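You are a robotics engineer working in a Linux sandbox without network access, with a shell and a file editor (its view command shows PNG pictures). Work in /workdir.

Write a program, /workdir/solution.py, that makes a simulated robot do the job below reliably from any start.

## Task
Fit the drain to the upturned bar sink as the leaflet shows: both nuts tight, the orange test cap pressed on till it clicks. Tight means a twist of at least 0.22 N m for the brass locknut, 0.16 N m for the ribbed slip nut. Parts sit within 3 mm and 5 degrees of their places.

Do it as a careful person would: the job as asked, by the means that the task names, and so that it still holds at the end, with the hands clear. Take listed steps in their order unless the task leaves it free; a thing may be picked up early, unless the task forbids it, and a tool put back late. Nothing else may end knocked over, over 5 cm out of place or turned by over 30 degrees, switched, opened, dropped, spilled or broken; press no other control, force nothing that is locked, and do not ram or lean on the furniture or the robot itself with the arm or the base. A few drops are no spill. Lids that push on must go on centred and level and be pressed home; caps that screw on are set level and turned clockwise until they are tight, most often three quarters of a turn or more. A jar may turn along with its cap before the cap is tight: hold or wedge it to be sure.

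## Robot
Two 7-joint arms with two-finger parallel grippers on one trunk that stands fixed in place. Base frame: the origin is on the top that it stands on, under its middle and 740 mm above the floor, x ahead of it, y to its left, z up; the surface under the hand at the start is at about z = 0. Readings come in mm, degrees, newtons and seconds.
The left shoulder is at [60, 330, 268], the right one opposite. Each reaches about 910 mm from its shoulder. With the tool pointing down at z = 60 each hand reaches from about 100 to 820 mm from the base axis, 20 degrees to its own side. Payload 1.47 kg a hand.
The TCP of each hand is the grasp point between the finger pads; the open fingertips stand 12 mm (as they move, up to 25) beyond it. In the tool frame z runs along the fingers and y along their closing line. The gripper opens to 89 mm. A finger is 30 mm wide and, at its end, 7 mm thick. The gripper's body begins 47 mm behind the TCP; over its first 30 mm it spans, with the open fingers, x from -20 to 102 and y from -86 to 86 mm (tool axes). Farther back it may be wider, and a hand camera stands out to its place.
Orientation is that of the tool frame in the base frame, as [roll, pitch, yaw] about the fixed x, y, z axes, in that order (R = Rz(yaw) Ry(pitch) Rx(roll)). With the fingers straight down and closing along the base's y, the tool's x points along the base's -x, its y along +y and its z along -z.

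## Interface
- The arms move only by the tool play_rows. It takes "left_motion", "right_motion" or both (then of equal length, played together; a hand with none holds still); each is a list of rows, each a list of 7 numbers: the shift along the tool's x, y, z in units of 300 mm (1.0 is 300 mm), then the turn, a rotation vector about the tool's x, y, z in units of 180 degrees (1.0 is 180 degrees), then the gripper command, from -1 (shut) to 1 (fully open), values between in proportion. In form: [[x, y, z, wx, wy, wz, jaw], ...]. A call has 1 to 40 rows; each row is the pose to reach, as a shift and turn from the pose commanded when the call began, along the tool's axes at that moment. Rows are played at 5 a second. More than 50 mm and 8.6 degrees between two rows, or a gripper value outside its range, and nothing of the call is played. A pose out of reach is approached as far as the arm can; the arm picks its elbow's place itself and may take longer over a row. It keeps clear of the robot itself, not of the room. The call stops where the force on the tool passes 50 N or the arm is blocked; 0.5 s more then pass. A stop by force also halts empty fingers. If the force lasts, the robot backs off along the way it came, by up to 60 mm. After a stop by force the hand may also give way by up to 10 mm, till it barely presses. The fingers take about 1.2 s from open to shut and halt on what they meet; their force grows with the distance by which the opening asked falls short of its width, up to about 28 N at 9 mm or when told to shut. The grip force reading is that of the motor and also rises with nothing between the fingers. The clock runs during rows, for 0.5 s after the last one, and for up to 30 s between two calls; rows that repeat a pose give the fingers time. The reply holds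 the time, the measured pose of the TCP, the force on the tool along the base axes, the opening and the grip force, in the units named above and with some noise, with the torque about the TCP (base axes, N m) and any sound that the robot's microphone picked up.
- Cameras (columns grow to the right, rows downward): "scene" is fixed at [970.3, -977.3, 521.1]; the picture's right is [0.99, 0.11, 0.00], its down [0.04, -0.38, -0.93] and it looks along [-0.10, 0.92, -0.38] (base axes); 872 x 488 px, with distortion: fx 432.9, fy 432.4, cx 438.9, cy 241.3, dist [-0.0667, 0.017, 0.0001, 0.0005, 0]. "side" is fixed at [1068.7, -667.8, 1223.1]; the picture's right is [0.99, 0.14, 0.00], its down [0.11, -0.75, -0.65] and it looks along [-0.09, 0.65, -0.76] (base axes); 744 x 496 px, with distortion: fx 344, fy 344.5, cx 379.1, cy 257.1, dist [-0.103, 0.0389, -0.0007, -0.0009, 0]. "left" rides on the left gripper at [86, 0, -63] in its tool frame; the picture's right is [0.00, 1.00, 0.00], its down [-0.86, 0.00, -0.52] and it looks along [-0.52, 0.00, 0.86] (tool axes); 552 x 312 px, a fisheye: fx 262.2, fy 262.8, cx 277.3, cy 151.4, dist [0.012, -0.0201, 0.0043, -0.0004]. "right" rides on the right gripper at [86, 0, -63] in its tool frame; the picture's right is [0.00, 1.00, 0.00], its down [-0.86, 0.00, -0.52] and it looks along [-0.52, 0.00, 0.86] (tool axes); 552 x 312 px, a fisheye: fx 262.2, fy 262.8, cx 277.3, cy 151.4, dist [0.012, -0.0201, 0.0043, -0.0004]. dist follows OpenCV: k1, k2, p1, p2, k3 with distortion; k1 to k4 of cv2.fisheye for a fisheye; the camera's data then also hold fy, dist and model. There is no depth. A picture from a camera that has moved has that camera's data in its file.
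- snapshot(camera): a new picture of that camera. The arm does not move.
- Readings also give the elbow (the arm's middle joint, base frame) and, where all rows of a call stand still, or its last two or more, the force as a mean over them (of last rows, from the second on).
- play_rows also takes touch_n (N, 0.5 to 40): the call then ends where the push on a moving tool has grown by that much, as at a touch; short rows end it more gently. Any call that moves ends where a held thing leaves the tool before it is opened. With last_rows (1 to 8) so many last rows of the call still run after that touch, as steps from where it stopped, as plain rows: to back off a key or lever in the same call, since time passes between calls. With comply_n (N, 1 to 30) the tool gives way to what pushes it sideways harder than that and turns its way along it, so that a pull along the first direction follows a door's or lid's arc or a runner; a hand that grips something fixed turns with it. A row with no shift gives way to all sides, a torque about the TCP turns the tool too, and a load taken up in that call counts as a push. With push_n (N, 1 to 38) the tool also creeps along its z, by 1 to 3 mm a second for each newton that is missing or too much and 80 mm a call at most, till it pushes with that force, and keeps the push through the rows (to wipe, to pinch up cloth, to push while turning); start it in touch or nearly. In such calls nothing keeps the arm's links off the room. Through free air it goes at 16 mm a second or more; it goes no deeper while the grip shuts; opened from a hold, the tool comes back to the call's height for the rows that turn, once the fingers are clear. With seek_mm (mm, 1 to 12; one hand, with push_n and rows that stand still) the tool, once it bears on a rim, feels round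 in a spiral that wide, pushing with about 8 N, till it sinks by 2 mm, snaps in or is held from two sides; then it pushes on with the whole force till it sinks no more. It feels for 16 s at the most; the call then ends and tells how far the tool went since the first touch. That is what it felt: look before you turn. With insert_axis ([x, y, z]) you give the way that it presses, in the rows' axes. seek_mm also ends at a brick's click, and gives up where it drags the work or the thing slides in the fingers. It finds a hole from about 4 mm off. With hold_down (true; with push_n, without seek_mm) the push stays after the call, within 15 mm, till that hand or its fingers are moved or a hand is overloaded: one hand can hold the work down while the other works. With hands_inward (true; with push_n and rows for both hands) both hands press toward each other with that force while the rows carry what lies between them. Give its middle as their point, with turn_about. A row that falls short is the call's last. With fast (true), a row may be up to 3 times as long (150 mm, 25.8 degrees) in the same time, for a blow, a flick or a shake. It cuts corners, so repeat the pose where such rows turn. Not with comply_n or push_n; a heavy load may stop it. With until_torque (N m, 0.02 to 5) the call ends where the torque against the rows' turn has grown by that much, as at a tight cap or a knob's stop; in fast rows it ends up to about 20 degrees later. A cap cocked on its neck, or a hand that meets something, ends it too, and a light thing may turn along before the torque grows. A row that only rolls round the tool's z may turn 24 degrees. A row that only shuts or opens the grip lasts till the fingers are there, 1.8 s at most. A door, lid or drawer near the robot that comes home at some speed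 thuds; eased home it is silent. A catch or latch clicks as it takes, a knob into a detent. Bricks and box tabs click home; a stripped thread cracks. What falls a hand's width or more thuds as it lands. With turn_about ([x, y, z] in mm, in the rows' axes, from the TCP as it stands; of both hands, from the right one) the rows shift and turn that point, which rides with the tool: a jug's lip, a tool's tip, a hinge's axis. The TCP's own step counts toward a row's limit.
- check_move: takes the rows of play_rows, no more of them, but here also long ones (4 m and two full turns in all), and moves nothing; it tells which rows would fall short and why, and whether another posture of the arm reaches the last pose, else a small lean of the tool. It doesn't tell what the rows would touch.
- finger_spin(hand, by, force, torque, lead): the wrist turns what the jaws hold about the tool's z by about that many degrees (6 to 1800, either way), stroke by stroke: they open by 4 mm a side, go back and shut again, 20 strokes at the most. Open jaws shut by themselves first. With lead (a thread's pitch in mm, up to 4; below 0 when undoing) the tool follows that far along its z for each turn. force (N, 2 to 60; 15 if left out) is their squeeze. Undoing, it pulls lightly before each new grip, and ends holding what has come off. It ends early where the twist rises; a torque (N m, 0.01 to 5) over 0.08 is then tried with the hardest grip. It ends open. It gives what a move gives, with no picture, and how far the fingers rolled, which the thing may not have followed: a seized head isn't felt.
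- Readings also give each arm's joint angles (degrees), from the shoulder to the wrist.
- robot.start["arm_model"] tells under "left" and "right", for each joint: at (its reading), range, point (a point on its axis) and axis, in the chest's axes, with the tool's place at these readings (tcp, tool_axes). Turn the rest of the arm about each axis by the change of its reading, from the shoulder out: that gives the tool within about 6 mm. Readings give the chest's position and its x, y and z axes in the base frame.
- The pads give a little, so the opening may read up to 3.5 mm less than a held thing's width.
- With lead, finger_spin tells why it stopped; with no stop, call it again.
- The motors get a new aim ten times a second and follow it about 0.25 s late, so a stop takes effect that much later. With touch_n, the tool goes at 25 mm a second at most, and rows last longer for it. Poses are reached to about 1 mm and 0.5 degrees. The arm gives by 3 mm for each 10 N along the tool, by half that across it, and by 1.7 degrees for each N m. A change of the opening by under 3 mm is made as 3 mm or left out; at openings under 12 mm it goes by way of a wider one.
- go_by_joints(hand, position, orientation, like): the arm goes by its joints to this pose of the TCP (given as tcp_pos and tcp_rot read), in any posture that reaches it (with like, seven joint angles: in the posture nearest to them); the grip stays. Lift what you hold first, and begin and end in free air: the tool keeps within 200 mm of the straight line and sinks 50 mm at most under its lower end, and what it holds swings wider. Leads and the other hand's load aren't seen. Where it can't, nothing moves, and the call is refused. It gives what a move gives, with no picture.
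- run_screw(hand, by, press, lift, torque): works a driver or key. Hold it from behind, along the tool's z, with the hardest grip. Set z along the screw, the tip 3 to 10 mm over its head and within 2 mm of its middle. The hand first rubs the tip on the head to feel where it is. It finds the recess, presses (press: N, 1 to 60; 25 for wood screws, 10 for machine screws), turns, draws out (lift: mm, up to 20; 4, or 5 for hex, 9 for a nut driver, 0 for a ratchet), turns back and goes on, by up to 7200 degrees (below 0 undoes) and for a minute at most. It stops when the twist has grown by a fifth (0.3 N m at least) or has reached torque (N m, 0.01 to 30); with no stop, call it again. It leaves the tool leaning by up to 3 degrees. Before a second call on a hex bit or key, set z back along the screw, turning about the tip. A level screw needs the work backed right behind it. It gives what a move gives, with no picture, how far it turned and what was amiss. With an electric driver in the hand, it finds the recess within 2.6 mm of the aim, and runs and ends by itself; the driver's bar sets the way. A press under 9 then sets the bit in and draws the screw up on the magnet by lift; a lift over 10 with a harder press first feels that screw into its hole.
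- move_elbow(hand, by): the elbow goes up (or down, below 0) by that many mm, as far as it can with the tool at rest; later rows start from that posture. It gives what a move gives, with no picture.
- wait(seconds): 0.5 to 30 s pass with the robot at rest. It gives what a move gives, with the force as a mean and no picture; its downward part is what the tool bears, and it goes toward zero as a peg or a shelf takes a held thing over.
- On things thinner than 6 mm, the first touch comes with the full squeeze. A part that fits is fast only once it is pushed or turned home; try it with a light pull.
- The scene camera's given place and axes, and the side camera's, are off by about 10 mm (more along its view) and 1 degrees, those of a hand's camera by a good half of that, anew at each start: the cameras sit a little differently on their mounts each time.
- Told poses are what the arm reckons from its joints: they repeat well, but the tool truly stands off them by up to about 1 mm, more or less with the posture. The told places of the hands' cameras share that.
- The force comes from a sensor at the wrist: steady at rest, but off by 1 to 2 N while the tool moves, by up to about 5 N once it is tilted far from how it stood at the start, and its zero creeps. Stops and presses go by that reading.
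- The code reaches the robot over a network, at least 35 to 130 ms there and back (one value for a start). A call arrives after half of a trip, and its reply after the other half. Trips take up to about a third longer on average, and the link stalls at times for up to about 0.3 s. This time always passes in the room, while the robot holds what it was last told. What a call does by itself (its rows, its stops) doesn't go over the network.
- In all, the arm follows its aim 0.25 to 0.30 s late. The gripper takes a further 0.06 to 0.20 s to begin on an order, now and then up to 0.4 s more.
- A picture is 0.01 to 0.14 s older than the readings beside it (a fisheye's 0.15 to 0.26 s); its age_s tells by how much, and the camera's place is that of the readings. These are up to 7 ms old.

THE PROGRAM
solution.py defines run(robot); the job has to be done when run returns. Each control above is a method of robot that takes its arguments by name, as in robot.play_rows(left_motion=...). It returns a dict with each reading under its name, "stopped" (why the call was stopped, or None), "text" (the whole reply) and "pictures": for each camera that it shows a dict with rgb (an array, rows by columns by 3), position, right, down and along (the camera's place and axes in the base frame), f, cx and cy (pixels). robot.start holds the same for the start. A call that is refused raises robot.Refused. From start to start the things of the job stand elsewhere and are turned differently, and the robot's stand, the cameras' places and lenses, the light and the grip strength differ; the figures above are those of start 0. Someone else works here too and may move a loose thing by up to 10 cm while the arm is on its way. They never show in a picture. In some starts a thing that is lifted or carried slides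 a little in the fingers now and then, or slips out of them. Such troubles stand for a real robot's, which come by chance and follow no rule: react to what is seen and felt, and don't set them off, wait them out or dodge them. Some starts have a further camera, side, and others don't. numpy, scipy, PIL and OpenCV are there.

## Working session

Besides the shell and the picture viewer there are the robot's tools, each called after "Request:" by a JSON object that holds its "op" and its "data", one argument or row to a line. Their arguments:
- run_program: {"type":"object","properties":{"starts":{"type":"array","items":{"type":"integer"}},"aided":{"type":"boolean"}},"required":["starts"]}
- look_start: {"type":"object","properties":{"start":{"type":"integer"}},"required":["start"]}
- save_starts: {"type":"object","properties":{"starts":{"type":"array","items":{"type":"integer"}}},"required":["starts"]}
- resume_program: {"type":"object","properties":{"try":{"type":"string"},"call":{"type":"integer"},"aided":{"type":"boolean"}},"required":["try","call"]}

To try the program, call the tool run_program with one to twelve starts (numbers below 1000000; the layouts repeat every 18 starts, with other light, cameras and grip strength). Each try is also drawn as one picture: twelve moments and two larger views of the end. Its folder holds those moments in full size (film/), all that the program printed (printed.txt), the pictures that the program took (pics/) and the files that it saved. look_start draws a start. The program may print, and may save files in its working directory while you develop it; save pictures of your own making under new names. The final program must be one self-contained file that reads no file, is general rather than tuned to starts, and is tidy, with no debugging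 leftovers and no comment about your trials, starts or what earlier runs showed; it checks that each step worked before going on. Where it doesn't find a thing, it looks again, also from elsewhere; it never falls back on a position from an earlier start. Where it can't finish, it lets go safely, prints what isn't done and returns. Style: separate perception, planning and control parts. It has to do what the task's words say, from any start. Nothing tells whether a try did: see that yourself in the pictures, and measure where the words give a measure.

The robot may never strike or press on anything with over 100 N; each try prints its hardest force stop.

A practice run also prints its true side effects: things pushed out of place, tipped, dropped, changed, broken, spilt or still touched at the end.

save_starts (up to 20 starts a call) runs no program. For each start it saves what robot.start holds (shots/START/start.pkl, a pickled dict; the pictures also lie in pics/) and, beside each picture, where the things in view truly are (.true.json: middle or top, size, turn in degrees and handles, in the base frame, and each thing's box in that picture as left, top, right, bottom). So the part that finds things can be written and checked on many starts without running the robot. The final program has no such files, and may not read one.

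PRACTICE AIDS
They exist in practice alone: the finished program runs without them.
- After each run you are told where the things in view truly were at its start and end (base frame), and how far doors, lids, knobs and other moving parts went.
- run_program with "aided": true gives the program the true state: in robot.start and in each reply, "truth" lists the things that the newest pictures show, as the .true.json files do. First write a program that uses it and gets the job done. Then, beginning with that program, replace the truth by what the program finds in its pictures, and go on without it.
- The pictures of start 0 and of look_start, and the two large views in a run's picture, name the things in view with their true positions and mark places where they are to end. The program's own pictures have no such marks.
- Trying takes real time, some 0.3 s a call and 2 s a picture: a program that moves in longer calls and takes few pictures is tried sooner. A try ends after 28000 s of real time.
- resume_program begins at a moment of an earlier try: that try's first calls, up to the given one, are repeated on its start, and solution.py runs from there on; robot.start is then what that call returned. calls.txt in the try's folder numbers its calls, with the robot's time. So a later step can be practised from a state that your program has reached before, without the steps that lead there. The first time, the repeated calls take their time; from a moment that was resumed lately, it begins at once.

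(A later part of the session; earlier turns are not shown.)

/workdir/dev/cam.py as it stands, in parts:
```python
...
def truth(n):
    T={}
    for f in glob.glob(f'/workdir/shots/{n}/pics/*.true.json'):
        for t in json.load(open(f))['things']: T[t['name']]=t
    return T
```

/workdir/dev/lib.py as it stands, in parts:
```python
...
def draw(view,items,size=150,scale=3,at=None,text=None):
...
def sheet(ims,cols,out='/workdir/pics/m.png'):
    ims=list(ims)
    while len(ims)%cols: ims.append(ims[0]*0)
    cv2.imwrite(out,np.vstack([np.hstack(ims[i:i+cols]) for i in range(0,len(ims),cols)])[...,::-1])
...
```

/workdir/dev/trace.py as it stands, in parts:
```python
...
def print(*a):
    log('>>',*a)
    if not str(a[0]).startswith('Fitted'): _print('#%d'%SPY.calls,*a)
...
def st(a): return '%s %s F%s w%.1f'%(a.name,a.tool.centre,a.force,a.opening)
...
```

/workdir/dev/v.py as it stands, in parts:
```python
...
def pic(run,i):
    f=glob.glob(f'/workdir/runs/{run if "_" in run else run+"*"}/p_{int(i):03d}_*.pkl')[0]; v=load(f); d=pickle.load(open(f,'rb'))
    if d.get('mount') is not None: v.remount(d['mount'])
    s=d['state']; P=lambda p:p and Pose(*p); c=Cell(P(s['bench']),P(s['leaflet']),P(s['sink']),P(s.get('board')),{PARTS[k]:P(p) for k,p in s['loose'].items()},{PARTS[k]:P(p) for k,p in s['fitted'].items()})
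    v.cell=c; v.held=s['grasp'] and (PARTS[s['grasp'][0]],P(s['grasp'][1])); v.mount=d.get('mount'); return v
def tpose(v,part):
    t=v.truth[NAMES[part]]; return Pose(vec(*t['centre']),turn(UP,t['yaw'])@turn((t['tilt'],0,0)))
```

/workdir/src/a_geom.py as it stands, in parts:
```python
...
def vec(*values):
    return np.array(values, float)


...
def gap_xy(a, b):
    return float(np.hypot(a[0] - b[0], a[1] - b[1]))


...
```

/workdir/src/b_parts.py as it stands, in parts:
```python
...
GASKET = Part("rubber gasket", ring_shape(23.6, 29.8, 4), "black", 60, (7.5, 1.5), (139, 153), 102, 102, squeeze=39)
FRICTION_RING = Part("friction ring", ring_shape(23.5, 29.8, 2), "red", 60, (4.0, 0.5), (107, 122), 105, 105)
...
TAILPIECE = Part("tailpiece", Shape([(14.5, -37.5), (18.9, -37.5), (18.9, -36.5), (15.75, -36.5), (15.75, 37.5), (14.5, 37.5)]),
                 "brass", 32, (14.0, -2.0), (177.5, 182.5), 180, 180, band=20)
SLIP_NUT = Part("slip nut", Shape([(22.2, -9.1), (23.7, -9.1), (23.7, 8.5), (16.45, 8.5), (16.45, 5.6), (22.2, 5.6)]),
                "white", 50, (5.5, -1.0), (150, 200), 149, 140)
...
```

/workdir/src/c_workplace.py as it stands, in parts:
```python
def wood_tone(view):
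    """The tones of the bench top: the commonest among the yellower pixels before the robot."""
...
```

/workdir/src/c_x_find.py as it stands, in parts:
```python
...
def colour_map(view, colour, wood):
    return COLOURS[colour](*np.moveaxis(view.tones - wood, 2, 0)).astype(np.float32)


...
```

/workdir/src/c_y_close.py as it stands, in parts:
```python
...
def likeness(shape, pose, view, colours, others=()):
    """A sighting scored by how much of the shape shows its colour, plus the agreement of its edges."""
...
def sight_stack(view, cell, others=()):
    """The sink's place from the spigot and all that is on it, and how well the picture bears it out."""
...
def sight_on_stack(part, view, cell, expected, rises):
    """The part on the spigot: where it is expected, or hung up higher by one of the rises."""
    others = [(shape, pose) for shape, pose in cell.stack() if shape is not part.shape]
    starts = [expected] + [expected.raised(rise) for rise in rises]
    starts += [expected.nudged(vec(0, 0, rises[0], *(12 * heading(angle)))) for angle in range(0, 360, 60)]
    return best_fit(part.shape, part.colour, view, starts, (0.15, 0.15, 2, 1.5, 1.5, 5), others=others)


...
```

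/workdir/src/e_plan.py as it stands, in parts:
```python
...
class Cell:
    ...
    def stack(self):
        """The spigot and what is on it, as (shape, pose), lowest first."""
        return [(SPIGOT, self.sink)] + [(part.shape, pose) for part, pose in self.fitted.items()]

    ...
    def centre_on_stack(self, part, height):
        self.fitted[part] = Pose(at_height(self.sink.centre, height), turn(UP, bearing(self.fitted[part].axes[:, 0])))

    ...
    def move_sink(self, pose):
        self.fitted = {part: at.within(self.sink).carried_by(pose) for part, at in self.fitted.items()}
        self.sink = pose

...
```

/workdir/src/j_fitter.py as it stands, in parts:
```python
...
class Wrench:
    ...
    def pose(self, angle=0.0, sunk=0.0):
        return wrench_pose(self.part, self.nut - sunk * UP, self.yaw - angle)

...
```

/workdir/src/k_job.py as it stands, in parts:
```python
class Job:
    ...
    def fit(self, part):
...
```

```bash
cd /workdir; cat src/j_fitter.py; cat dev/trace.py dev/mk.sh
```

```text
@dataclass
class Grasp:
    part: Part
    arm: Arm
    held: Pose    # the part in the tool frame
    origin: Pose  # the tool when it took the part
    width: float


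class Fitter:
    """The handwork: taking, placing, screwing down and pressing on."""
    PROBES = [np.zeros(3)] + [radius * heading(angle + turned) for radius, turned in ((1.25, 0), (2.15, 30), (2.6, 0))
                              for angle in (0, 180, 60, 240, 120, 300)]
    SNUG, MOST_TURNS, HARDEST_PRESS = 0.15, 6.0, 44.0

    def __init__(self, mover, scout):
        self.mover, self.scout, self.cell = mover, scout, mover.cell
        self.grasp = None
        self.failed_grasps, self.placeable, self.last_seen = [], {}, {}

    def take(self, part):
        cell, views = self.cell, []
        self.last_seen[part] = cell.loose[part].centre
        across = bearing(cell.bench.axes[:, 0]) if self.on_rails(part) else None
        arm = self.go_to_part(part, across).arm
        arm.grip(part.width + PRE_OPEN)
        for _ in range(6):
            self.scout.look_closer(arm, part, views)
            across = rail_bearing(views[0], cell.loose[part]) - 90 if self.on_rails(part) else None
            option = self.nearby_grasp(arm, part, across)
            if option is None:
                arm, views = self.go_to_part(part, across).arm, []
                arm.grip(part.width + PRE_OPEN)
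                continue
            was_near = np.linalg.norm(option.poses[1].centre - arm.tool.centre) < 8
            arm.settle(option.poses[1])
            if was_near:
                return self.close_on(arm, part, option)
        raise Setback(f"the {part.name} is not seen in the same place twice")

    def on_rails(self, part):
        return part in RINGS and abs(part.shape.lowest(self.cell.loose[part]) - RAIL_TOP) < 5

    def can_place(self, arm, part, held):
        """Whether the arm could bring the part to the spigot, held like that."""
        key = arm.name, part, round(bearing(held.axis[[0, 2]]) / 6)
        if key not in self.placeable:
            self.placeable[key] = bool(self.mover.planner.choose(place_options(self.cell, part, held), [arm]))
        return self.placeable[key]

    def leads_on(self, arm, part, option):
        """Whether a grasp is of use: the part can go on the spigot from it, or it is the tube that has to be turned first."""
        held = self.cell.loose[part].within(option.poses[-1])
        return 180 - held.tilt > STEEPEST_SLANT or self.can_place(arm, part, held)

    def go_to_part(self, part, across):
        if self.cell.loose[part].tilt > (120 if part is TAILPIECE else 60):
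            raise Setback(f"the {part.name} lies the wrong way up")
        options = grasp_options(self.cell, part, across, self.failed_grasps)
        return self.mover.start(options, self.mover.arms, accept=lambda arm, option: self.leads_on(arm, part, option))

    def nearby_grasp(self, arm, part, across):
        """The best grasp that a short straight move leads to, or None."""
        options, tool = grasp_options(self.cell, part, across, self.failed_grasps), arm.tool
        turns = [np.linalg.norm(turn_between(tool.axes, option.poses[1].axes)) for option in options]
        near = [(option.cost + 0.8 * angle, option) for option, angle in zip(options, turns)
                if angle < 35 and np.linalg.norm(np.cross(option.poses[1].centre - tool.centre, tool.axis)) < 45]
        for _, option in sorted(near, key=lambda pair: pair[0]):
            if self.mover.is_clear(arm, option.poses[1:]) and self.leads_on(arm, part, option):
                return option
        return None

    def close_on(self, arm, part, option):
        """Go down round the part, grip it, lift it and see that it has come along."""
        pose, above, goal = self.cell.loose[part], arm.aim, option.poses[2]
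        self.failed_grasps.append(goal)
        if arm.feel(goal.within(option.poses[1]).carried_by(above), step=3.0, force=4.0):
            arm.move(arm.aim.drawn_back(0.5))
            if (goal.centre - arm.tool.centre) @ goal.axis > option.scope + 1.0:
                arm.move(above)
                raise Setback(f"a finger met something beside the {part.name}")
        held = pose.within(arm.tool)
        if part.squeeze:
            held = Pose(held.centre, frame_on(held.axis))
        arm.grip(part.squeeze)
        if not part.squeeze and abs(arm.opening - part.width) > 3.5:
            arm.grip(part.width + PRE_OPEN)
            arm.move(above)
            raise Setback(f"the fingers did not close on the {part.name}")
        self.grasp = Grasp(part, arm, Pose(held.centre * vec(1, 0, 1), held.axes), arm.tool, arm.opening)
        del self.cell.loose[part]
        on_stack = gap_xy(pose.centre, self.cell.sink.centre) < 12
        arm.move(arm.aim.raised(max(25, on_stack * (self.cell.stack_top() + 10 - part.shape.lowest(pose)))), step=8.0)
        arm.move(arm.aim.drawn_back(50))
        self.check_held(self.mover.look(arm))
        self.failed_grasps.pop()

    def check_held(self, view):
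        """See that the part is still between the fingers, and how. One that has gone is looked for below the hand first."""
        grasp = self.grasp
        sighting = sight_held(grasp.part, view, grasp.held)
        seen = sighting.score > self.scout.SEATED
        if grasp.arm.opening < grasp.width - 6 or (grasp.part.squeeze and not seen):
            self.grasp, self.last_seen[grasp.part] = None, view.tool.centre
            raise Setback(f"the {grasp.part.name} is not in the hand")
        if seen:
            grasp.held = sighting.pose

    def check_still_held(self):
        if self.grasp:
            self.check_held(self.mover.look(self.grasp.arm))

    def is_awkward(self):
        return 180 - self.grasp.held.tilt > STEEPEST_SLANT

    def turn_tube(self):
        """Lay the tube down again, turned so that it can be taken at a slant and stood on the spigot."""
        grasp = self.grasp

        def can_be_taken(arm, option):
            cell = replace(self.cell, loose={**self.cell.loose, TAILPIECE: grasp.held.carried_by(option.poses[-1])})
            options = [option for option in grasp_options(cell, TAILPIECE) if option.cost < 8]
            return any(plan.cost < 30 for plan in self.mover.planner.choose(options, [arm]))

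        self.set_down(lay_down_options(self.cell, grasp.held, grasp.origin), can_be_taken)

    def put_back(self):
        """Set the held part down where it was taken."""
        origin = self.grasp.origin
        self.set_down([Option(0.0, [origin.raised(25).drawn_back(70), origin.raised(25), origin])])

    def set_down(self, options, accept=None):
        grasp, arm = self.grasp, self.grasp.arm
        above, near, down = self.mover.start(options, [arm], accept=accept).option.poses
        arm.move(near)
        arm.feel(down.raised(-4))
        self.cell.loose[grasp.part] = grasp.held.carried_by(arm.tool)
        self.release(arm)
        arm.move(arm.aim.drawn_back(70))

    def release(self, arm):
        arm.grip(self.grasp.part.width + PRE_OPEN)
        self.grasp = None

    def place(self):
        """Lower the held part onto the stack, let it go there and see how it rests."""
        cell, grasp = self.cell, self.grasp
        part, arm = grasp.part, grasp.arm
        self.mover.start(place_options(cell, part, grasp.held), [arm])
        view = self.mover.look(arm)
        self.check_held(view)
        hiding = [(part.held_shape, grasp.held.carried_by(view.tool))]
        self.scout.check_stack(view, hiding)
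        target = cell.sink.centre
        if TAILPIECE in cell.fitted:
            tube = cell.fitted[TAILPIECE]
            tube = fit(TAILPIECE.shape, tube, [view], (1.5, 1.5, 0.1, 1, 1, 0.1), hiding + [item for item in cell.stack() if item[1] is not tube])
            target = tube.place(vec(0, 0, TAILPIECE.shape.high))
        over, near, down = lowering(cell, part, grasp.held, target, bearing(arm.tool.axes[:, 1]) + 90)
        if not self.mover.is_clear(arm, [over, near, down]):
            raise Setback(f"the {part.name} cannot be lowered as it is held")
        arm.move(over)
        arm.settle(near)
        if not self.lower(arm, down.within(near).carried_by(arm.aim)):
            arm.move(over)
            raise Setback(f"the {part.name} did not go on")
        cell.fitted[part] = grasp.held.carried_by(arm.tool)
        self.last_seen[part] = cell.sink.centre
        self.release(arm)
        arm.move(arm.aim.raised(max(cell.stack_top() + 75 - arm.aim.centre[2], 40)))
        self.scout.check_on_stack(self.mover.look(arm), part, part.rest)

    def tamp(self, part):
        """Push a ring that is hung up on the spigot down with the fingertips."""
        plan = self.mover.start(tamp_options(self.cell, part), self.mover.arms)
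        arm, (above, near, down) = plan.arm, plan.option.poses
        arm.grip(TAMP_OPENING)
        arm.settle(near)
        arm.feel(down.within(near).carried_by(arm.aim), step=2.5, force=8.0)
        arm.move(above)
        arm.grip(part.width + PRE_OPEN)
        self.scout.check_on_stack(self.mover.look(arm), part, part.rest)

    def lower(self, arm, goal):
        """Feel the part down; where it bears on a rim, try again a little to the side."""
        part, held = self.grasp.part, self.grasp.held
        for offset in self.PROBES:
            aside = Pose(goal.centre + turn(UP, bearing(goal.axes[:, 1]) + 90) @ offset, goal.axes)
            arm.move(Pose(at_height(aside.centre, arm.aim.centre[2]), goal.axes))
            arm.feel(aside)
            if held.carried_by(arm.tool).centre[2] < part.release[1]:
                return True
            arm.move(arm.aim.raised(3.0))
        return False

    def screw_down(self, part):
        """Turn a nut that rests on its thread stroke by stroke until it is tight; whether it is then seen on its seat."""
        thread, nut = THREADS[part], at_height(self.cell.sink.centre, self.cell.fitted[part].centre[2])
        plan = self.mover.start(wrench_options(part, Pose(nut, self.cell.fitted[part].axes)), self.mover.arms)
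        arm, (far, near, first), stroke = plan.arm, plan.option.poses[:3], plan.option.scope
        arm.grip(part.width + 11)
        self.scout.check_stack(self.mover.look(arm))
        nut = at_height(self.cell.sink.centre, nut[2])
        wrench = Wrench(arm, part, nut, bearing(first.axes[:, 1]) + 90)
        arm.settle(wrench.pose().drawn_back(55))
        if not wrench.engage():
            arm.move(near)
            raise Setback(f"the fingers did not get round the {part.name}")
        tight = False
        while not tight and wrench.turned < 360 * self.MOST_TURNS:
            wrench.grip()
            tight = wrench.turn_to(stroke, until=self.SNUG) and wrench.tighten(stroke + STROKE_RESERVE)
            wrench.let_go()
            self.cell.fitted[part] = Pose(wrench.nut, turn(UP, wrench.yaw - wrench.angle + 22.5))
            wrench.go_back()
        arm.move(wrench.pose().drawn_back(55))
        self.scout.check_on_stack(self.mover.look(arm), part, part.seat)
        arm.move(far)
        return tight and self.cell.is_seated(part)

    def press_cap(self, snaps_before):
        """Press the cap home with the shut fingertips, harder and harder until it is heard to snap."""
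        top = self.cell.fitted[CAP].place(vec(0, 0, CAP.shape.high))
        plan = self.mover.start(press_options(top), self.mover.arms)
        arm, (high, near, deep) = plan.arm, plan.option.poses
        arm.grip(0.0)
        arm.settle(near)
        idle = arm.force[2]
        arm.feel(near.raised(-12))
        for _ in range(14):
            push = arm.force[2] - idle
            if push > self.HARDEST_PRESS or (self.snaps() > snaps_before and push > 15):
                break
            if arm.play([arm.aim.raised(-2.0)] * 2):
                break
        arm.move(high)
        arm.grip(60.0)
        self.scout.check_on_stack(self.mover.look(arm), CAP, CAP.seat)
        return self.cell.is_seated(CAP) and self.snaps() > snaps_before

    def snaps(self):
        return sum(arm.snaps for arm in self.mover.arms)


class Wrench:
    """A hand used as a wrench on a nut. `angle` counts clockwise from where a stroke begins."""
    LAST_PACE, CREEP = 6.0, 1.5

    def __init__(self, arm, part, nut, yaw):
        self.arm, self.part, self.thread = arm, part, THREADS[part]
        self.nut, self.yaw, self.angle, self.turned = nut, yaw, 0.0, 0.0
        self.idle = 0.0

    def pose(self, angle=0.0, sunk=0.0):
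        return wrench_pose(self.part, self.nut - sunk * UP, self.yaw - angle)

    def engage(self):
        self.arm.feel(self.pose(), step=3.0, force=5.0)
        return np.linalg.norm(self.arm.tool.centre - self.pose().centre) < 4

    def grip(self):
        self.idle = self.arm.twist_about(self.nut)
        self.arm.grip(0.0)
        if abs(self.arm.opening - self.part.width) > 5:
            self.let_go()
            raise Setback(f"the fingers did not close on the {self.part.name}")

    def let_go(self):
        self.arm.grip(self.part.width + 11)

    def sinking(self, degrees):
        return min(self.thread.pitch * degrees / 360, self.nut[2] - self.part.seat)

    def turn_to(self, end, until):
        """Turn the nut on, following its thread; whether the twist rose by `until` before the end."""
        start = self.angle
        nearly_home = self.nut[2] - self.sinking(end - start) < self.part.seat + 1.5
        angles = np.linspace(start, end, int((end - start) / (self.LAST_PACE if nearly_home else self.thread.pace)) + 2)[1:]
        stopped = self.arm.play([self.pose(angle, self.sinking(angle - start)) for angle in angles], until_torque=until)
        self.advance(wrap(self.yaw - 90 - bearing(self.arm.tool.axes[:, 1]) - (start + end) / 2) + (start + end) / 2 if stopped else end)
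        return stopped is not None

    def advance(self, angle):
        self.nut = self.nut - UP * self.sinking(angle - self.angle)
        self.turned, self.angle = self.turned + angle - self.angle, angle

    def twist(self):
        return self.arm.twist_about(self.nut) - self.idle

    def tighten(self, end):
        """Creep on, leaning on the nut so that the sink stays put; whether the twist wanted was reached and kept."""
        firm_steps = 0
        while self.angle < end - self.CREEP:
            self.arm.play([self.pose(self.angle + self.CREEP, 2.5)])
            self.advance(self.angle + self.CREEP)
            twist = self.twist()
            if twist > self.thread.enough:
                self.arm.rest()
                twist = min(twist, self.twist())
            firm_steps += twist > self.thread.enough
            if twist > self.thread.twist or firm_steps == 4:
                return True
        return False

    def go_back(self):
        """Turn the open hand back to the stroke's start, or to the first of the nut's flats after it."""
        start = self.angle % 45 if self.part.shape.flats else 0.0
        angles = np.linspace(self.angle, start, int((self.angle - start) / (1.25 * self.thread.pace)) + 2)
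        if self.arm.play([self.pose(angle) for angle in angles]):
            raise Setback(f"the open hand caught on the {self.part.name}")
        self.angle = start


# ---- development tracing (not part of the final file)
import pickle,time,builtins,traceback,sys
np.set_printoptions(precision=1,suppress=True,linewidth=250)
NAMES={GASKET:'rubber gasket',FRICTION_RING:'friction ring',LOCKNUT:'brass locknut',WASHER:'tailpiece washer',TAILPIECE:'flanged tailpiece',SLIP_NUT:'ribbed slip nut',CAP:'test cap'}
LOG=open('log.txt','w',buffering=1); _print=print
class Spy:
    def __init__(s,robot): s.r=robot; s.Refused=robot.Refused; s.start=robot.start; s.last=dict(robot.start); s.n=0; s.calls=0; s.T={t['name']:t for t in robot.start.get('truth',[])}; s.job=None
    def __getattr__(s,name):
        def f(**k):
            s.calls+=1
            try: r=getattr(s.r,name)(**k)
            except s.Refused as e: log('   REFUSED',name,str(e)[:300]); raise
            s.last.update(r); s.T.update({t['name']:t for t in r.get('truth',[]) or []})
            if name=='snapshot':
                s.n+=1; cam=k['camera']; a=getattr(s.job.mover,cam,None); tag='/'.join(x.name for x in traceback.extract_stack()[-6:-3])
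                pickle.dump({'pic':r['pictures'][cam],'tag':tag[-28:],'mount':a and a.mount,'state':dump_state(s.job),'read':{a:b for a,b in s.last.items() if a!='pictures'}},open(f'p_{s.n:03d}_{cam}.pkl','wb'))
            else:
                ex=[l[:150] for l in r['text'].split('\n') if not l.startswith(('left_','right_','chest','time','taken')) and 'joints allow' not in l and 'so far' not in l and 'as much as was asked' not in l and 'amount asked' not in l]
                if r.get('stopped') and 'touch_n' not in k and 'until_torque' not in k: log('   stopped',name,r['stopped'])
                if ex:
                    log('   text',name,ex)
                    if any('leant' in e or 'struck' in e for e in ex): _print('CONTACT',s.calls,ex)
            return r
        return f
def dump_state(j):
    c=j.cell; P=lambda p:p and (p.centre,p.axes); g=j.fitter.grasp
    return dict(bench=P(c.bench),leaflet=P(c.leaflet),sink=P(c.sink),board=P(c.board),loose={PARTS.index(k):P(v) for k,v in c.loose.items()},fitted={PARTS.index(k):P(v) for k,v in c.fitted.items()},grasp=g and (PARTS.index(g.part),P(g.held)))
def log(*a): _print('#%d p%d %.0fs'%(SPY.calls,SPY.n,SPY.last.get('time',0)),*a,file=LOG)
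def print(*a):
    log('>>',*a)
    if not str(a[0]).startswith('Fitted'): _print('#%d'%SPY.calls,*a)
def show(x):
    if isinstance(x,Pose): return '%s t%.1f y%.0f'%(x.centre,x.tilt,bearing(x.axes[:,0]))
    if isinstance(x,Sighting): return '%s s=%.2f'%(show(x.pose),x.score)
    if isinstance(x,Plan): return '%s c%.0f/%.0f q%s %s'%(x.arm.name,x.cost,x.option.cost,x.posture.round().astype(int),show(x.option.poses[-1]))
    if isinstance(x,Option): return 'opt c%.0f %s'%(x.cost,show(x.poses[-1]))
    if isinstance(x,(Part,Arm)): return x.name
    if isinstance(x,(tuple,list)): return '('+', '.join(show(y) for y in x[:3])+')'
    if isinstance(x,(float,np.floating)): return '%.2f'%x
    if isinstance(x,(View,Cell)): return ''
    return str(x)
def true(part,r=None):
    t=SPY.T.get(NAMES.get(part,part)); return '| err %s t%s y%s'%(r.pose.centre-vec(*t['centre'])-(70*UP if 'sink' in t['name'] else 0),t['tilt'],t['yaw']) if t else ''
def hook(owner,name,after=None):
    f=owner[name] if isinstance(owner,dict) else getattr(owner,name)
    def g(*a,**k):
        t=time.process_time(); r=f(*a,**k); t=time.process_time()-t
        log(name,after(r,*a) if after else show(r),'[%.0fs]'%t if t>3 else ''); return r
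    owner.__setitem__(name,g) if isinstance(owner,dict) else setattr(owner,name,g)
def st(a): return '%s %s F%s w%.1f'%(a.name,a.tool.centre,a.force,a.opening)
G=globals()
for n in ('find_sink','find_leaflet','find_bench','calibrate','rail_bearing','find_board','leaflet_shift'): hook(G,n)
hook(G,'sight_stack',lambda r,*a:show(r)+true('upturned bar sink',r))
hook(G,'sight_again',lambda r,p,*a:p.name+' '+show(r)+true(p,r)); hook(G,'sight_on_stack',lambda r,p,*a:p.name+' '+show(r)+true(p,r))
hook(G,'sight_held',lambda r,p,v,h:'%s from %s ax%.1f to %s ax%.1f'%(p.name,h.centre,57*h.axis[0],show(r),57*r.pose.axis[0])+(' | err %s t%s'%(r.pose.centre-v.tool.local(vec(*SPY.T[NAMES[p]]['centre'])),SPY.T[NAMES[p]]['tilt']) if NAMES[p] in SPY.T else ''))
hook(Mover,'start'); hook(Mover,'park',lambda r,m,a,*k:'%s %s'%(r,a.name)); hook(Fitter,'nearby_grasp')
hook(Scout,'spot_parts',lambda r,s,*a:' '.join('%s%s%.0f'%(p.name[-4:],q.centre.round().astype(int),q.tilt) for p,q in s.cell.loose.items()))
hook(Scout,'look_closer',lambda r,s,a,p,v:show(s.cell.loose[p]))
hook(Arm,'feel',lambda r,a,g,*k:'%s %s short %.1f'%(r,st(a),np.linalg.norm(g.centre-a.tool.centre)))
hook(Wrench,'grip',lambda r,w:st(w.arm)+' idle %.2f'%w.idle)
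hook(Wrench,'advance',lambda r,w,a:'%.0f turned %.0f z%.1f tw %.2f F%s'%(a,w.turned,w.nut[2],w.arm.twist_about(w.nut)-w.idle,w.arm.force))
hook(Fitter,'press_cap'); hook(Fitter,'screw_down'); hook(Fitter,'tamp'); hook(Fitter,'lower'); hook(Wrench,'twist'); hook(Wrench,'tighten')
def run(robot):
    global SPY
    SPY=Spy(robot); job=SPY.job=Job(SPY); t=time.time()
    try: job.run()
    finally: _print('done %d/7, %d pictures, cpu %.0fs, wall %.0fs'%(len(job.done),SPY.n,time.process_time(),time.time()-t))
#!/bin/bash
cat src/[a-y]_*.py "$@" > solution.py
```

```bash
cd /workdir; cat dev/g8.py dev/v.py dev/sum.py dev/ed.py dev/mq.py; ls runs; nproc
```

```text
# replay held / on-stack checks
exec(open('/workdir/dev/v.py').read())
for run in [d.split('/')[-1] for a in sys.argv[1:] for d in sorted(glob.glob('/workdir/runs/'+a+'*'))]:
    log=open(f'/workdir/runs/{run}/log.txt').read().split('\n'); print(run); out=[]
    for l in log:
        w=l.split()
        if len(w)<4: continue
        if w[3]=='shows_gasket':
            v=pic(run,w[1][1:]); h=v.held[1]; s=sight_held(GASKET,v,Pose(h.centre,frame_on(h.axis))); print('  gasket',w[1],s.pose.centre,'%.1f s%.2f'%(180-s.pose.tilt,s.score),v.tool.local(tpose(v,GASKET).centre))
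        if w[3]=='sight_on_stack':
            v=pic(run,w[1][1:]); c=v.cell; p=[p for p in PARTS if p.name==l.split('sight_on_stack ')[1].split(' [')[0]][0]; t=tpose(v,p)
            for q in c.fitted: c.centre_on_stack(q,q.seat)
            hgt=p.seat if abs(t.centre[2]-p.seat)<0.6 else p.rest; c.centre_on_stack(p,hgt); st=sight_stack(v,c); c.move_sink(st.pose)
            s=sight_on_stack(p,v,c,c.fitted[p],(4,8,14,-5)); out.append('%s %.2f dz%.1f r%.1f t%.0f/%.0f s%.2f'%(p.name[-4:],st.score,s.pose.centre[2]-t.centre[2],gap_xy(s.pose.centre,c.sink.centre),s.pose.tilt,t.tilt,s.score))
    print('  ',' | '.join(out))
exec(open('/workdir/dev/lib.py').read())
NAMES={GASKET:'rubber gasket',FRICTION_RING:'friction ring',LOCKNUT:'brass locknut',WASHER:'tailpiece washer',TAILPIECE:'flanged tailpiece',SLIP_NUT:'ribbed slip nut',CAP:'test cap'}
def pic(run,i):
    f=glob.glob(f'/workdir/runs/{run if "_" in run else run+"*"}/p_{int(i):03d}_*.pkl')[0]; v=load(f); d=pickle.load(open(f,'rb'))
    if d.get('mount') is not None: v.remount(d['mount'])
    s=d['state']; P=lambda p:p and Pose(*p); c=Cell(P(s['bench']),P(s['leaflet']),P(s['sink']),P(s.get('board')),{PARTS[k]:P(p) for k,p in s['loose'].items()},{PARTS[k]:P(p) for k,p in s['fitted'].items()})
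    v.cell=c; v.held=s['grasp'] and (PARTS[s['grasp'][0]],P(s['grasp'][1])); v.mount=d.get('mount'); return v
def tpose(v,part):
    t=v.truth[NAMES[part]]; return Pose(vec(*t['centre']),turn(UP,t['yaw'])@turn((t['tilt'],0,0)))
# compact summary of logs: sum.py 026 [027 ...]
import sys,glob,re,os
for d in [d for a in sys.argv[1:] for d in sorted(glob.glob('/workdir/runs/'+a+'*'))]:
    print('==',os.path.basename(d)); probes=0; tw=[]; notes=[]; low={}
    for l in open(d+'/log.txt'):
        l=l.strip(); w=l.split(); head=' '.join(w[:2]); k=w[3]
        if k=='start': probes=0
        if k=='feel': probes+=1
        if k=='lower' and (probes>1 or w[4]!='True'): notes.append('%s:probes%d'%(w[1],probes))
        if k=='tamp': notes.append(w[1]+':tamp')
        if k=='twist': tw.append(w[4])
        if k=='advance': turned=w[6]
        if k=='tighten': notes.append('T%s(%s)%s'%(turned,' '.join(x.replace('0.','.') for x in tw[-7:]),'' if w[4]=='True' else 'no')); tw=[]
        if k in('text','stopped','REFUSED') and 'snap' not in l or k=='>>' and 'Fitted' not in l: print('  ',l[:220])
        m=re.search(r's=([\d.]+)',l)
        if m: low[k]=min(low.get(k,9),float(m[1]))
        m=re.search(r'err \[([^\]]*)\]',l)
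        if m:
            e=[float(x) for x in m[1].split()]
            if max(abs(e[0]),abs(e[1]))>1.9 or abs(e[2])>2.2: print('  ',re.sub(r' +',' ',l)[:170])
        m=re.search(r'\[(\d+)s\]',l)
        if m and int(m[1])>12: notes.append('%s:%s cpu%s'%(w[1],k,m[1]))
    print('  ',' '.join(notes),'| min',' '.join('%s %.2f'%(k[6:],v) for k,v in low.items()),'| end',' '.join(w[:3]))
def sub(f,*pairs):
    f='/workdir/'+f; s=open(f).read()
    for a,b in zip(pairs[::2],pairs[1::2]):
        assert s.count(a)==1,(f,a,s.count(a)); s=s.replace(a,b)
    open(f,'w').write(s)
def cut(f,a,b,new):
    f='/workdir/'+f; s=open(f).read(); assert s.count(a)==1,(a,s.count(a)); i=s.index(a); j=s.index(b,i+1) if b else len(s); open(f,'w').write(s[:i]+new+s[j:])
import glob,pickle,cv2,numpy as np,sys
# usage: mq.py run:idx,idx run:idx ...   (run = 018 or 022_start3)
ims=[]; full='-f' in sys.argv
for a in sys.argv[1:]:
    if a=='-f': continue
    run,idx=a.split(':')
    for i in idx.split(','):
        f=glob.glob(f'/workdir/runs/{run if "_" in run else run+"*"}/p_{int(i):03d}_*.pkl')[0]; d=pickle.load(open(f,'rb')); im=d['pic']['rgb']
        ims.append(cv2.putText((im if full else im[:,80:472]).copy(),f'{run}:{i} {d.get("tag","")}',(5,16),0,0.5,(255,255,0),1))
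n=3 if full else 4
while len(ims)%n: ims.append(ims[0]*0)
cv2.imwrite('/workdir/pics/m.png',np.vstack([np.hstack(ims[i:i+n]) for i in range(0,len(ims),n)])[...,::-1])
002_start0
003_start0
004_start0
005_start0
006_start0
007_start0
008_start0
009_start0
010_start0
011_start0
012_start0
013_start0
014_start0
015_start0
016_start0
017_start0
018_start0
019_start0
020_start0
021_start1
021_start10
021_start11
021_start12
021_start13
021_start15
021_start16
021_start17
021_start2
021_start4
021_start5
021_start7
022_start1
023_start1
024_start0
025_start0
026_start19
026_start20
026_start25
026_start28
2
```

```bash
cd /workdir; cat dev/lib.py; cat dev/fake.py
```

```text
import sys,pickle,glob,json,time
sys.path.insert(0,'/workdir/dev')
for f in sorted(glob.glob('/workdir/src/[a-y]_*.py')): exec(compile(open(f).read(),f,'exec'))
from cam import start,truth
np.set_printoptions(precision=2,suppress=True,linewidth=200)
def rpy(r): return Rotation.from_euler('xyz', r, degrees=True).as_matrix()
def load(f,hand=None):
    d=pickle.load(open(f,'rb')); r=d['read']; hand=hand or f.split('_')[-1][:-4]
    other='left' if hand=='right' else 'right'
    v=View(d['pic'],Pose(vec(*r[hand+'_tcp_pos']),rpy(r[hand+'_tcp_rot'])),r[hand+'_width'],Kinematics(r,other).blocks(vec(*r[other+'_joint angles']),0) if 'arm_model' in r else ())
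    v.tag=d.get('tag'); v.read=r
    v.truth={t['name']:t for t in r.get('truth',[])}
    return v
def draw(view,items,size=150,scale=3,at=None,text=None):
    c=view.project(items[0][1].centre if at is None else at).round().astype(int); h=size//2
    im=cv2.copyMakeBorder(view.image.astype(np.uint8),400,400,400,400,0)[c[1]+400-h:c[1]+400+h,c[0]+400-h:c[0]+400+h]
    im=cv2.resize(im,None,fx=scale,fy=scale,interpolation=cv2.INTER_CUBIC)
    for k,(sh,po) in enumerate(items):
        o=Outline(sh,po,view,[it for j,it in enumerate(items) if j!=k])
        for p,ou in zip(o.pixels,o.outer):
            q=(p-c+h+0.5)*scale-0.5; cv2.circle(im,tuple(int(round(x*4)) for x in q),4,(0,255,0) if ou else (0,255,255),-1,cv2.LINE_AA,2)
    im=im[::-1,::-1].copy()
    if text: cv2.putText(im,text,(3,12),0,0.42,(255,255,0),1)
    return im
def sheet(ims,cols,out='/workdir/pics/m.png'):
    ims=list(ims)
    while len(ims)%cols: ims.append(ims[0]*0)
    cv2.imwrite(out,np.vstack([np.hstack(ims[i:i+cols]) for i in range(0,len(ims),cols)])[...,::-1])
def fit_profile(make,vals,items,its=5,others=()):
    """items: list of (pose,views,slack); fits profile values jointly with the poses"""
    vals=np.array(vals,float); items=[list(i) for i in items]
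    for it in range(its):
        sh=make(*vals); rows=[];rhs=[];W=[]; n=len(vals); N=n+6*len(items); P=np.zeros(N); P[:n]=0.3
        for k,I in enumerate(items):
            I[0]=fit(sh,I[0],I[1],I[2],others,reaches=(2,1.5)); P[n+6*k:n+6*k+6]=np.array(I[2],float)**-2
            for v in I[1]:
                o=Outline(sh,I[0],v,others)
                if len(o.points)<9: continue
                off,w=o.nearest_edges(2 if it<2 else 1.5); J=np.zeros((len(off),N))
                r=np.hypot(o.points[:,0],o.points[:,1]); 
                rr=r.copy()
                if sh.flats: rr=np.minimum(r,sh.radius)
                d=np.abs(rr[:,None]-sh.profile[:,0])*100+np.abs(o.points[:,2,None]-sh.profile[:,1]); vi=d.argmin(1); onv=d.min(1)<0.01
                for a in range(n):
                    dp=(make(*(vals+0.05*np.eye(n)[a])).profile-sh.profile)[vi]; dp[~onv,1]=0
                    q=o.points+np.column_stack([o.points[:,:2]/r[:,None]*dp[:,:1],dp[:,1]])
                    J[:,a]=np.sum((v.project(I[0].place(q))-o.pixels)*o.normals,1)/0.05
                for a in range(6): J[:,n+6*k+a]=np.sum((v.project(I[0].nudged(0.05*np.eye(6)[a]).place(o.points))-o.pixels)*o.normals,1)/0.05
                rows.append(J);rhs.append(off);W.append(w/(1+(off/0.7)**2)**2)
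        J=np.vstack(rows);y=np.concatenate(rhs);w=np.concatenate(W)
        x=np.linalg.solve(J.T*w@J+np.diag(P),J.T@(w*y)); vals+=x[:n]
        for k,I in enumerate(items): I[0]=I[0].nudged(x[n+6*k:n+6*k+6])
    return vals,[I[0] for I in items]
# kinematic stand-in: runs the job's planning with true poses, no pictures
exec(open('/workdir/dev/lib.py').read()); exec(open('/workdir/dev/aid2.py').read())
import traceback
class FakeRobot:
    class Refused(Exception): pass
    def __init__(s,st):
        s.start=st; s.K={h:Kinematics(st,h) for h in('left','right')}; s.q={h:vec(*st[h+'_joint angles']) for h in s.K}; s.w={h:88.8 for h in s.K}; s.n=0; s.width=0; s.twist=0
    def reply(s,stopped=None):
        s.n+=1; r={'stopped':stopped,'text':'heard: snap'}
        for h,k in s.K.items():
            p=k.pose(s.q[h]); r.update({h+'_tcp_pos':p.centre,h+'_tcp_rot':Rotation.from_matrix(p.axes).as_euler('xyz',degrees=True),h+'_joint angles':s.q[h],h+'_width':s.w[h],h+'_ft_force':[0,0,0],h+'_wrist_torque':[0,0,0]})
        return r
    def wait(s,**k): return s.reply()
    def go_by_joints(s,hand,like,**k): s.q[hand]=vec(*like); return s.reply()
    def play_rows(s,**k):
        h='left' if 'left_motion' in k else 'right'; K=s.K[h]; p0=K.pose(s.q[h]); last=np.zeros(6)
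        for row in k[h+'_motion']:
            row=vec(*row); g=p0.nudged(np.concatenate([row[:3]*300,row[3:6]*180]),p0.axes); q=s.q[h][None]
            for _ in range(6): q,e=K.step_to(q,g)
            if e[0]>1: print('   UNREACHED'); return s.reply('reach')
            s.q[h]=q[0]; s.w[h]=max((row[6]+1)*44.4,s.width if row[6]<-0.99 else 0)
        return s.reply()
LYING={}
def sim(s,verbose=False,lying=None):
    st=start(s); T=truth(s); tc=true_cell(T,s); rob=FakeRobot(st); job=Job(rob); cell=job.cell; t0=time.time(); G=globals()
    if tc.loose[TAILPIECE].tilt>60 and lying is not None: tc.loose[TAILPIECE]=Pose(tc.loose[TAILPIECE].centre,turn(UP,lying)@turn((92,0,0)))
    Mover.look=lambda m,a:type('V',(),{'tool':a.tool})
    def survey(sc):
        for target,yaw in sc.OVERVIEWS[:2]: sc.view_of([sc.mover.right],vec(*target),640,yaw,31,15)
        cell.sink,cell.leaflet=tc.sink,tc.leaflet; sc.calibrate(sc.mover.right); cell.bench=tc.bench; cell.loose=dict(tc.loose)
    Scout.survey=survey; G['calibrate']=lambda v,sk:(np.zeros(6),sk); G['Outline']=lambda *a:type('O',(),{'agreement':lambda s:1})()
    Scout.spot_parts=lambda *a:None; Scout.check_stack=lambda *a:None; Scout.check_on_stack=lambda sc,v,p,h:cell.fitted.__setitem__(p,Pose(at_height(cell.sink.centre,h))); Fitter.check_held=lambda *a:None
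    def lc(sc,a,p,v): v.append(0); rob.width=p.width
    Scout.look_closer=lc; G['rail_bearing']=lambda v,p:T['rubber gasket']['yaw']; G['fit']=lambda sh,p,*a:p
    Wrench.tighten=lambda *a:True
    def tt(w,end,until): O['tt'](w,end,until); return w.turned>200
    Wrench.turn_to=tt
    def sd(f,p): rob.width=p.width; return O['sd'](f,p)
    Fitter.screw_down=sd; Job.MOST_SETBACKS=0; out=[]
    def stt(m,o,arms,**k):
        t=time.time(); who=traceback.extract_stack()[-2].name
        try: p=O['st'](m,o,arms,**k)
        except Setback: print('  FAIL in',who,len(o),len(m.planner.choose(o,arms,**k)),'%.0fs'%(time.time()-t),[a.posture.round() for a in m.arms]); G['LAST']=(m,o,arms,k); raise
        out.append('%s:%s%.0f/%.0f%s'%(who[:2],p.arm.name[0].upper(),p.cost,p.option.cost,'(%.0fs)'%(time.time()-t) if time.time()-t>5 else ''))
        if verbose: print(who,p.arm.name,'%.0f/%.0f'%(p.cost,p.option.cost),p.posture.round().astype(int),'lean %.0f yaw %.0f'%(180-p.option.poses[-1].tilt,bearing(p.option.poses[0].axes[:,0])),p.option.scope,'%.1fs'%(time.time()-t),rob.n)
        return p
    Mover.start=stt; G['print']=lambda *a,**k:None if str(a[0]).startswith('Fitted') else builtins.print(*a,**k)
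    job.run(); print(s,len(job.done),'calls',rob.n,'%.0fs'%(time.time()-t0),' '.join(out[6:])); return job
import builtins
O={'tt':Wrench.turn_to,'sd':Fitter.screw_down,'st':Mover.start}
if __name__=='__main__':
    for a in sys.argv[1:]:
        if a!='-v': sim(int(a.split(':')[0]),'-v' in sys.argv,float(a.split(':')[1]) if ':' in a else None); sys.stdout.flush()
```

```bash
cd /workdir; time python dev/g8.py 025 026; grep -h sight_on_stack runs/025*/log.txt runs/026*/log.txt | cut -c1-170
```

```text
025_start0
  gasket p13 [ 0.49 -0.97 16.5 ] 11.3 s1.27 [ 0.62 -0.01 17.3 ]
  gasket p14 [ 0.47 -0.81 16.49] 11.4 s1.33 [ 0.16  0.35 17.5 ]
   sket 0.47 dz-2.1 r0.1 t13/17 s1.37 | ring 0.44 dz-3.0 r0.1 t15/17 s1.43 | knut 0.56 dz0.1 r0.0 t0/0 s1.46 | knut 0.59 dz0.2 r0.0 t0/0 s1.60 | sher 0.48 dz-0.7 r0.1 t0/0 s1.52 | iece 0.49 dz0.0 r0.1 t1/0 s1.47 |  nut 0.52 dz-0.4 r0.0 t0/0 s1.49 |  nut 0.52 dz-0.2 r0.0 t0/0 s1.25 |  cap 0.51 dz-1.7 r0.0 t0/0 s1.70 |  cap 0.54 dz-0.1 r0.1 t0/0 s1.66
026_start19
  gasket p13 [-0.88 -0.89 16.88] 10.3 s1.42 [-0.36 -0.08 16.9 ]
  gasket p14 [-1.41 -0.88 16.88] 10.2 s1.49 [-0.59 -0.09 17.7 ]
   sket 0.57 dz2.2 r0.2 t2/0 s1.56 | ring 0.61 dz0.3 r0.0 t0/0 s1.54 | knut 0.62 dz0.3 r0.0 t0/0 s1.56 | knut 0.65 dz0.4 r0.0 t0/0 s1.64 | sher 0.53 dz0.3 r0.0 t1/0 s1.49
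026_start20
  gasket p13 [ 0.24 -0.55 16.85] 10.2 s1.33 [ 1.33 -1.39 17.6 ]
  gasket p14 [ 0.01 -0.58 16.88] 10.1 s1.35 [ 1.15 -1.32 17.2 ]
   sket 0.50 dz1.7 r0.3 t1/0 s1.39 | ring 0.56 dz-1.5 r0.1 t11/0 s1.60 | knut 0.53 dz0.5 r0.0 t0/0 s1.48 | knut 0.61 dz0.5 r0.0 t0/0 s1.51 | sher 0.37 dz2.0 r0.0 t1/0 s1.46 | iece 0.50 dz-0.7 r0.1 t1/0 s1.50 |  nut 0.50 dz-0.1 r0.0 t1/0 s1.49
026_start25
  gasket p13 [ 0.18 -0.08 16.26] 11.9 s0.41 [-0.45 -1.62 91.09]
  gasket p14 [ 1.72  0.06 13.21] 0.5 s0.56 [ 51.14 239.95 196.83]
  gasket p19 [-1.58  0.82 16.91] 10.6 s1.39 [ 0.16 -0.01 17.4 ]
  gasket p20 [-0.7  -0.51 17.01] 11.1 s1.55 [-0.07  0.44 18.1 ]
   sket 0.55 dz83.4 r0.0 t12/0 s0.73 | sket 0.62 dz1.8 r0.1 t12/0 s1.55 | ring 0.61 dz-0.5 r0.1 t12/0 s1.60 | knut 0.63 dz0.3 r0.0 t0/0 s1.69 | knut 0.61 dz0.5 r0.0 t0/0 s1.62 | sher 0.52 dz-0.1 r0.1 t0/0 s1.46 | iece 0.51 dz2.7 r0.1 t0/0 s1.27 |  nut 0.55 dz-0.3 r0.0 t0/0 s1.48
026_start28
  gasket p13 [ 1.3  -0.07 15.85] 11.8 s1.30 [ 0.12  0.55 17.3 ]
  gasket p14 [ 1.25 -0.31 15.86] 11.8 s1.34 [ 0.04 -0.39 17.9 ]
   sket 0.50 dz2.4 r0.1 t14/16 s1.49 | sket 0.56 dz0.8 r0.2 t10/0 s1.49 | ring 0.64 dz-0.2 r0.0 t0/0 s1.66 | knut 0.63 dz0.4 r0.0 t0/0 s1.69 | knut 0.65 dz0.5 r0.0 t0/0 s1.63 | sher 0.55 dz-0.0 r0.0 t0/0 s1.58 | iece 0.54 dz-0.5 r0.3 t1/0 s1.51 |  nut 0.51 dz5.7 r0.2 t12/0 s1.49
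#115 p15 159s sight_on_stack rubber gasket [491.2  35.6 107.4] t13.0 y-7 s=1.44| true [492.0, 37.0, 111.0] t17 y92.0 
#150 p20 204s sight_on_stack friction ring [491.1  36.2 110.9] t14.3 y-44 s=1.42| true [492.0, 37.0, 115.0] t17 y61.0 
#185 p25 250s sight_on_stack locknut [491.9  37.3 119.4] t0.1 y-8 s=1.47| true [493.0, 38.0, 120.0] t0 y82.0 
#225 p27 334s sight_on_stack locknut [491.6  38.1 110.4] t0.5 y95 s=1.63| true [492.0, 38.0, 111.0] t0 y50.0 
#265 p32 391s sight_on_stack tailpiece washer [491.9  38.8 140. ] t0.5 y91 s=1.52| true [492.0, 38.0, 141.0] t0 y125.0 
#303 p37 445s sight_on_stack tailpiece [490.6  38.4 179.7] t1.0 y-15 s=1.54| true [492.0, 38.0, 180.0] t0 y148.0 
#469 p44 652s sight_on_stack slip nut [491.6  39.  149.6] t0.7 y-44 s=1.64| true [492.0, 38.0, 149.0] t0 y-101.0 
#537 p46 827s sight_on_stack slip nut [491.4  37.3 140.5] t0.4 y-39 s=1.18| true [491.0, 37.0, 140.0] t0 y-102.0 
#576 p51 883s sight_on_stack test cap [490.3  37.9 210.8] t0.4 y-105 s=1.69| true [492.0, 37.0, 213.0] t0 y92.0 
#594 p52 908s sight_on_stack test cap [490.8  37.2 211.9] t0.7 y-105 s=1.67| true [492.0, 37.0, 212.0] t0 y92.0 
#119 p15 163s sight_on_stack rubber gasket [478.6   3.7 102.7] t0.7 y-27 s=1.65| err [-0.4  0.7  0.7] t0 y57.0 
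#155 p20 211s sight_on_stack friction ring [478.6   4.6 105.2] t0.2 y-27 s=1.54| err [-0.4  0.6  0.2] t0 y60.0 
#194 p25 262s sight_on_stack locknut [478.5   4.7 120.1] t0.1 y-8 s=1.57| err [-0.5  0.7  0.1] t0 y38.0 
#235 p27 356s sight_on_stack locknut [478.1   5.3 111.1] t0.3 y128 s=1.65| err [-0.9  0.3  0.1] t0 y37.0 
#273 p32 409s sight_on_stack tailpiece washer [478.7   5.  140.8] t0.4 y-30 s=1.49| err [-0.3 -0.  -0.2] t0 y-62.0 
#119 p15 158s sight_on_stack rubber gasket [494.9 122.2 102.3] t0.3 y-5 s=1.56| err [-0.1 -0.8  0.3] t0 y91.0 
#151 p20 201s sight_on_stack friction ring [493.4 122.6 105.4] t0.4 y-37 s=1.62| err [ 0.4 -0.4  0.4] t0 y59.0 
#188 p25 249s sight_on_stack locknut [493.1 121.7 119.5] t0.7 y-8 s=1.51| err [ 0.1 -1.3 -0.5] t0 y82.0 
#230 p27 342s sight_on_stack locknut [492.5 122.3 111.3] t0.8 y123 s=1.49| err [ 0.5 -0.7  0.3] t0 y78.0 
#284 p34 411s sight_on_stack tailpiece washer [492.  122.  142.6] t0.8 y-0 s=1.47| err [1.  0.  1.6] t0 y136.0 
#319 p39 459s sight_on_stack tailpiece [491.9 120.8 179.6] t0.7 y-45 s=1.50| err [-1.1 -1.2 -0.4] t0 y-107.0 
#358 p44 517s sight_on_stack slip nut [493.7 121.1 152.6] t1.0 y-120 s=1.55| err [ 1.7 -1.9  3.6] t0 y-6.0 
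#90 p15 114s sight_on_stack rubber gasket [514.6   9.7 107.5] t12.8 y78 s=0.75| err [-54.4 244.7  84.5] t0 y101.0 
#128 p21 157s sight_on_stack rubber gasket [515.6   9.5 101.5] t0.2 y79 s=1.60| err [-0.4  0.5 -0.5] t0 y-178.0 
#160 p26 200s sight_on_stack friction ring [515.5  11.3 103. ] t0.7 y78 s=1.82| err [-1.5  1.3 -2. ] t0 y174.0 
#197 p31 247s sight_on_stack locknut [515.4  10.  120.4] t0.4 y113 s=1.70| err [-0.6  1.   0.4] t0 y-158.0 
#243 p33 343s sight_on_stack locknut [515.4  11.6 111.3] t0.3 y105 s=1.60| err [-0.6  0.6  0.3] t0 y-165.0 
#279 p38 387s sight_on_stack tailpiece washer [515.3  11.7 140.2] t0.0 y-45 s=1.45| err [-0.7  0.7 -0.8] t0 y125.0 
#337 p44 462s sight_on_stack tailpiece [515.3   6.7 181.5] t0.4 y150 s=1.34| err [-0.7 -3.3  1.5] t0 y47.0 
#377 p49 518s sight_on_stack slip nut [514.8   9.1 152.1] t0.9 y-120 s=1.55| err [-1.2 -1.9  3.1] t0 y-16.0 
#124 p15 162s sight_on_stack rubber gasket [476.1  28.2 108.5] t11.1 y-11 s=1.46| err [ 0.1 -0.8 -1.5] t16 y85.0 
#134 p16 178s sight_on_stack rubber gasket [476.   29.6 101.4] t0.2 y-11 s=1.67| err [ 0.  -1.4 -0.6] t0 y85.0 
#165 p21 219s sight_on_stack friction ring [476.3  28.3 104.5] t0.2 y78 s=1.67| err [ 0.3 -1.7 -0.5] t0 y-179.0 
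#201 p26 266s sight_on_stack locknut [475.9  28.7 120.4] t0.3 y112 s=1.69| err [-0.1 -1.3  0.4] t0 y-158.0 
#244 p28 360s sight_on_stack locknut [476.5  29.2 111. ] t0.5 y110 s=1.65| err [ 0.5 -0.8 -0. ] t0 y-159.0 
#301 p35 435s sight_on_stack tailpiece washer [476.4  29.3 140.3] t0.2 y-14 s=1.57| err [-0.6 -0.7 -0.7] t0 y105.0 
#341 p41 491s sight_on_stack tailpiece [475.7  30.5 179.3] t0.6 y120 s=1.52| err [-1.3 -0.5 -0.7] t0 y48.0 
#403 p46 573s sight_on_stack slip nut [478.6  30.3 155. ] t1.2 y-75 s=1.60| err [2.6 0.3 6. ] t0 y-75.0 
real	0m22.338s
user	0m22.096s
sys	0m0.376s
```

```bash
cd /workdir; cat > dev/h1.py <<'E'
exec(open('/workdir/dev/v.py').read())
ims=[]
for run,i,p in [('026_start20',20,FRICTION_RING),('026_start25',21,GASKET),('026_start25',26,FRICTION_RING),('026_start28',16,GASKET),('026_start28',15,GASKET),('026_start28',46,SLIP_NUT),('026_start25',44,TAILPIECE),('026_start20',44,SLIP_NUT)]:
    v=pic(run,i); c=v.cell; t=tpose(v,p)
    for q in c.fitted: c.centre_on_stack(q,q.seat)
    hgt=p.rest; c.centre_on_stack(p,hgt); st=sight_stack(v,c); c.move_sink(st.pose)
    others=[(sh,po) for sh,po in c.stack() if sh is not p.shape]; col=colour_map(v,p.colour,wood_tone(v))
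    e=c.fitted[p]; res=[]
    for sl in (0.15,0.5,1.0):
        f=fit(p.shape,e,[v],(sl,sl,2,1.5,1.5,5),others); l=likeness(p.shape,f,v,col,others); res.append('%.2f dz%.1f r%.1f t%.1f'%(l.score,f.centre[2]-hgt,gap_xy(f.centre,e.centre),f.tilt))
    s=sight_on_stack(p,v,c,e,(4,8,14,-5))
    print(run,i,p.name,'sink',st.pose.centre-vec(*v.truth['upturned bar sink']['centre']),res,'%.2f t%.0f'%(s.score,s.pose.tilt),'cam',v.frame.centre-c.sink.centre)
    ims+= [draw(v,others+[(p.shape,e)],size=110,scale=3,at=e.centre,text='exp'),draw(v,others+[(p.shape,s.pose)],size=110,scale=3,at=e.centre,text='best')]
sheet(ims,4)
E
python dev/h1.py
```

```text
026_start20 20 friction ring sink [ 1.05 -0.46 70.  ] ['1.45 dz0.9 r0.1 t0.1', '1.57 dz0.6 r0.5 t0.3', '1.63 dz0.3 r0.8 t0.5'] 1.60 t11 cam [ 41.15  75.18 139.43]
026_start25 21 rubber gasket sink [-0.31  1.08 70.  ] ['1.47 dz-1.0 r0.1 t0.2', '1.59 dz-0.5 r0.5 t0.2', '1.61 dz-0.6 r0.6 t0.3'] 1.55 t12 cam [ 84.72   0.26 134.87]
026_start25 26 friction ring sink [-0.43  1.39 70.  ] ['1.49 dz-0.8 r0.0 t0.6', '1.76 dz-1.1 r0.8 t0.2', '1.78 dz-1.0 r0.9 t0.2'] 1.60 t12 cam [ 85.23  -0.06 135.08]
026_start28 16 rubber gasket sink [ 0.29 -1.31 70.  ] ['1.34 dz-0.0 r0.0 t0.1', '1.65 dz-0.4 r0.8 t0.3', '1.67 dz-0.8 r1.0 t0.3'] 1.49 t10 cam [ 84.77   9.52 129.54]
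026_start28 15 rubber gasket sink [ 0.12 -1.51 70.  ] ['1.25 dz2.3 r0.0 t0.4', '1.25 dz2.1 r0.3 t0.3', '1.29 dz2.0 r0.9 t0.1'] 1.49 t14 cam [ -6.26  85.16 137.05]
026_start28 46 slip nut sink [ 0.19 -0.04 70.  ] ['1.42 dz-0.1 r0.0 t0.6', '1.43 dz-0.0 r0.1 t0.7', '1.47 dz0.4 r0.5 t1.0'] 1.49 t12 cam [ 86.23   2.78 211.82]
026_start25 44 tailpiece sink [-0.38 -3.86 70.  ] ['1.27 dz2.7 r0.1 t0.2', '1.37 dz0.8 r0.6 t0.4', '1.36 dz-0.1 r0.9 t0.6'] 1.27 t0 cam [ 20.99  33.08 264.29]
026_start20 44 slip nut sink [ 0.23 -0.87 70.  ] ['1.49 dz-0.1 r0.0 t0.6', '1.50 dz0.0 r0.2 t0.6', '1.50 dz0.1 r0.2 t0.7'] 1.49 t1 cam [ 94.24 -52.03 208.19]
```

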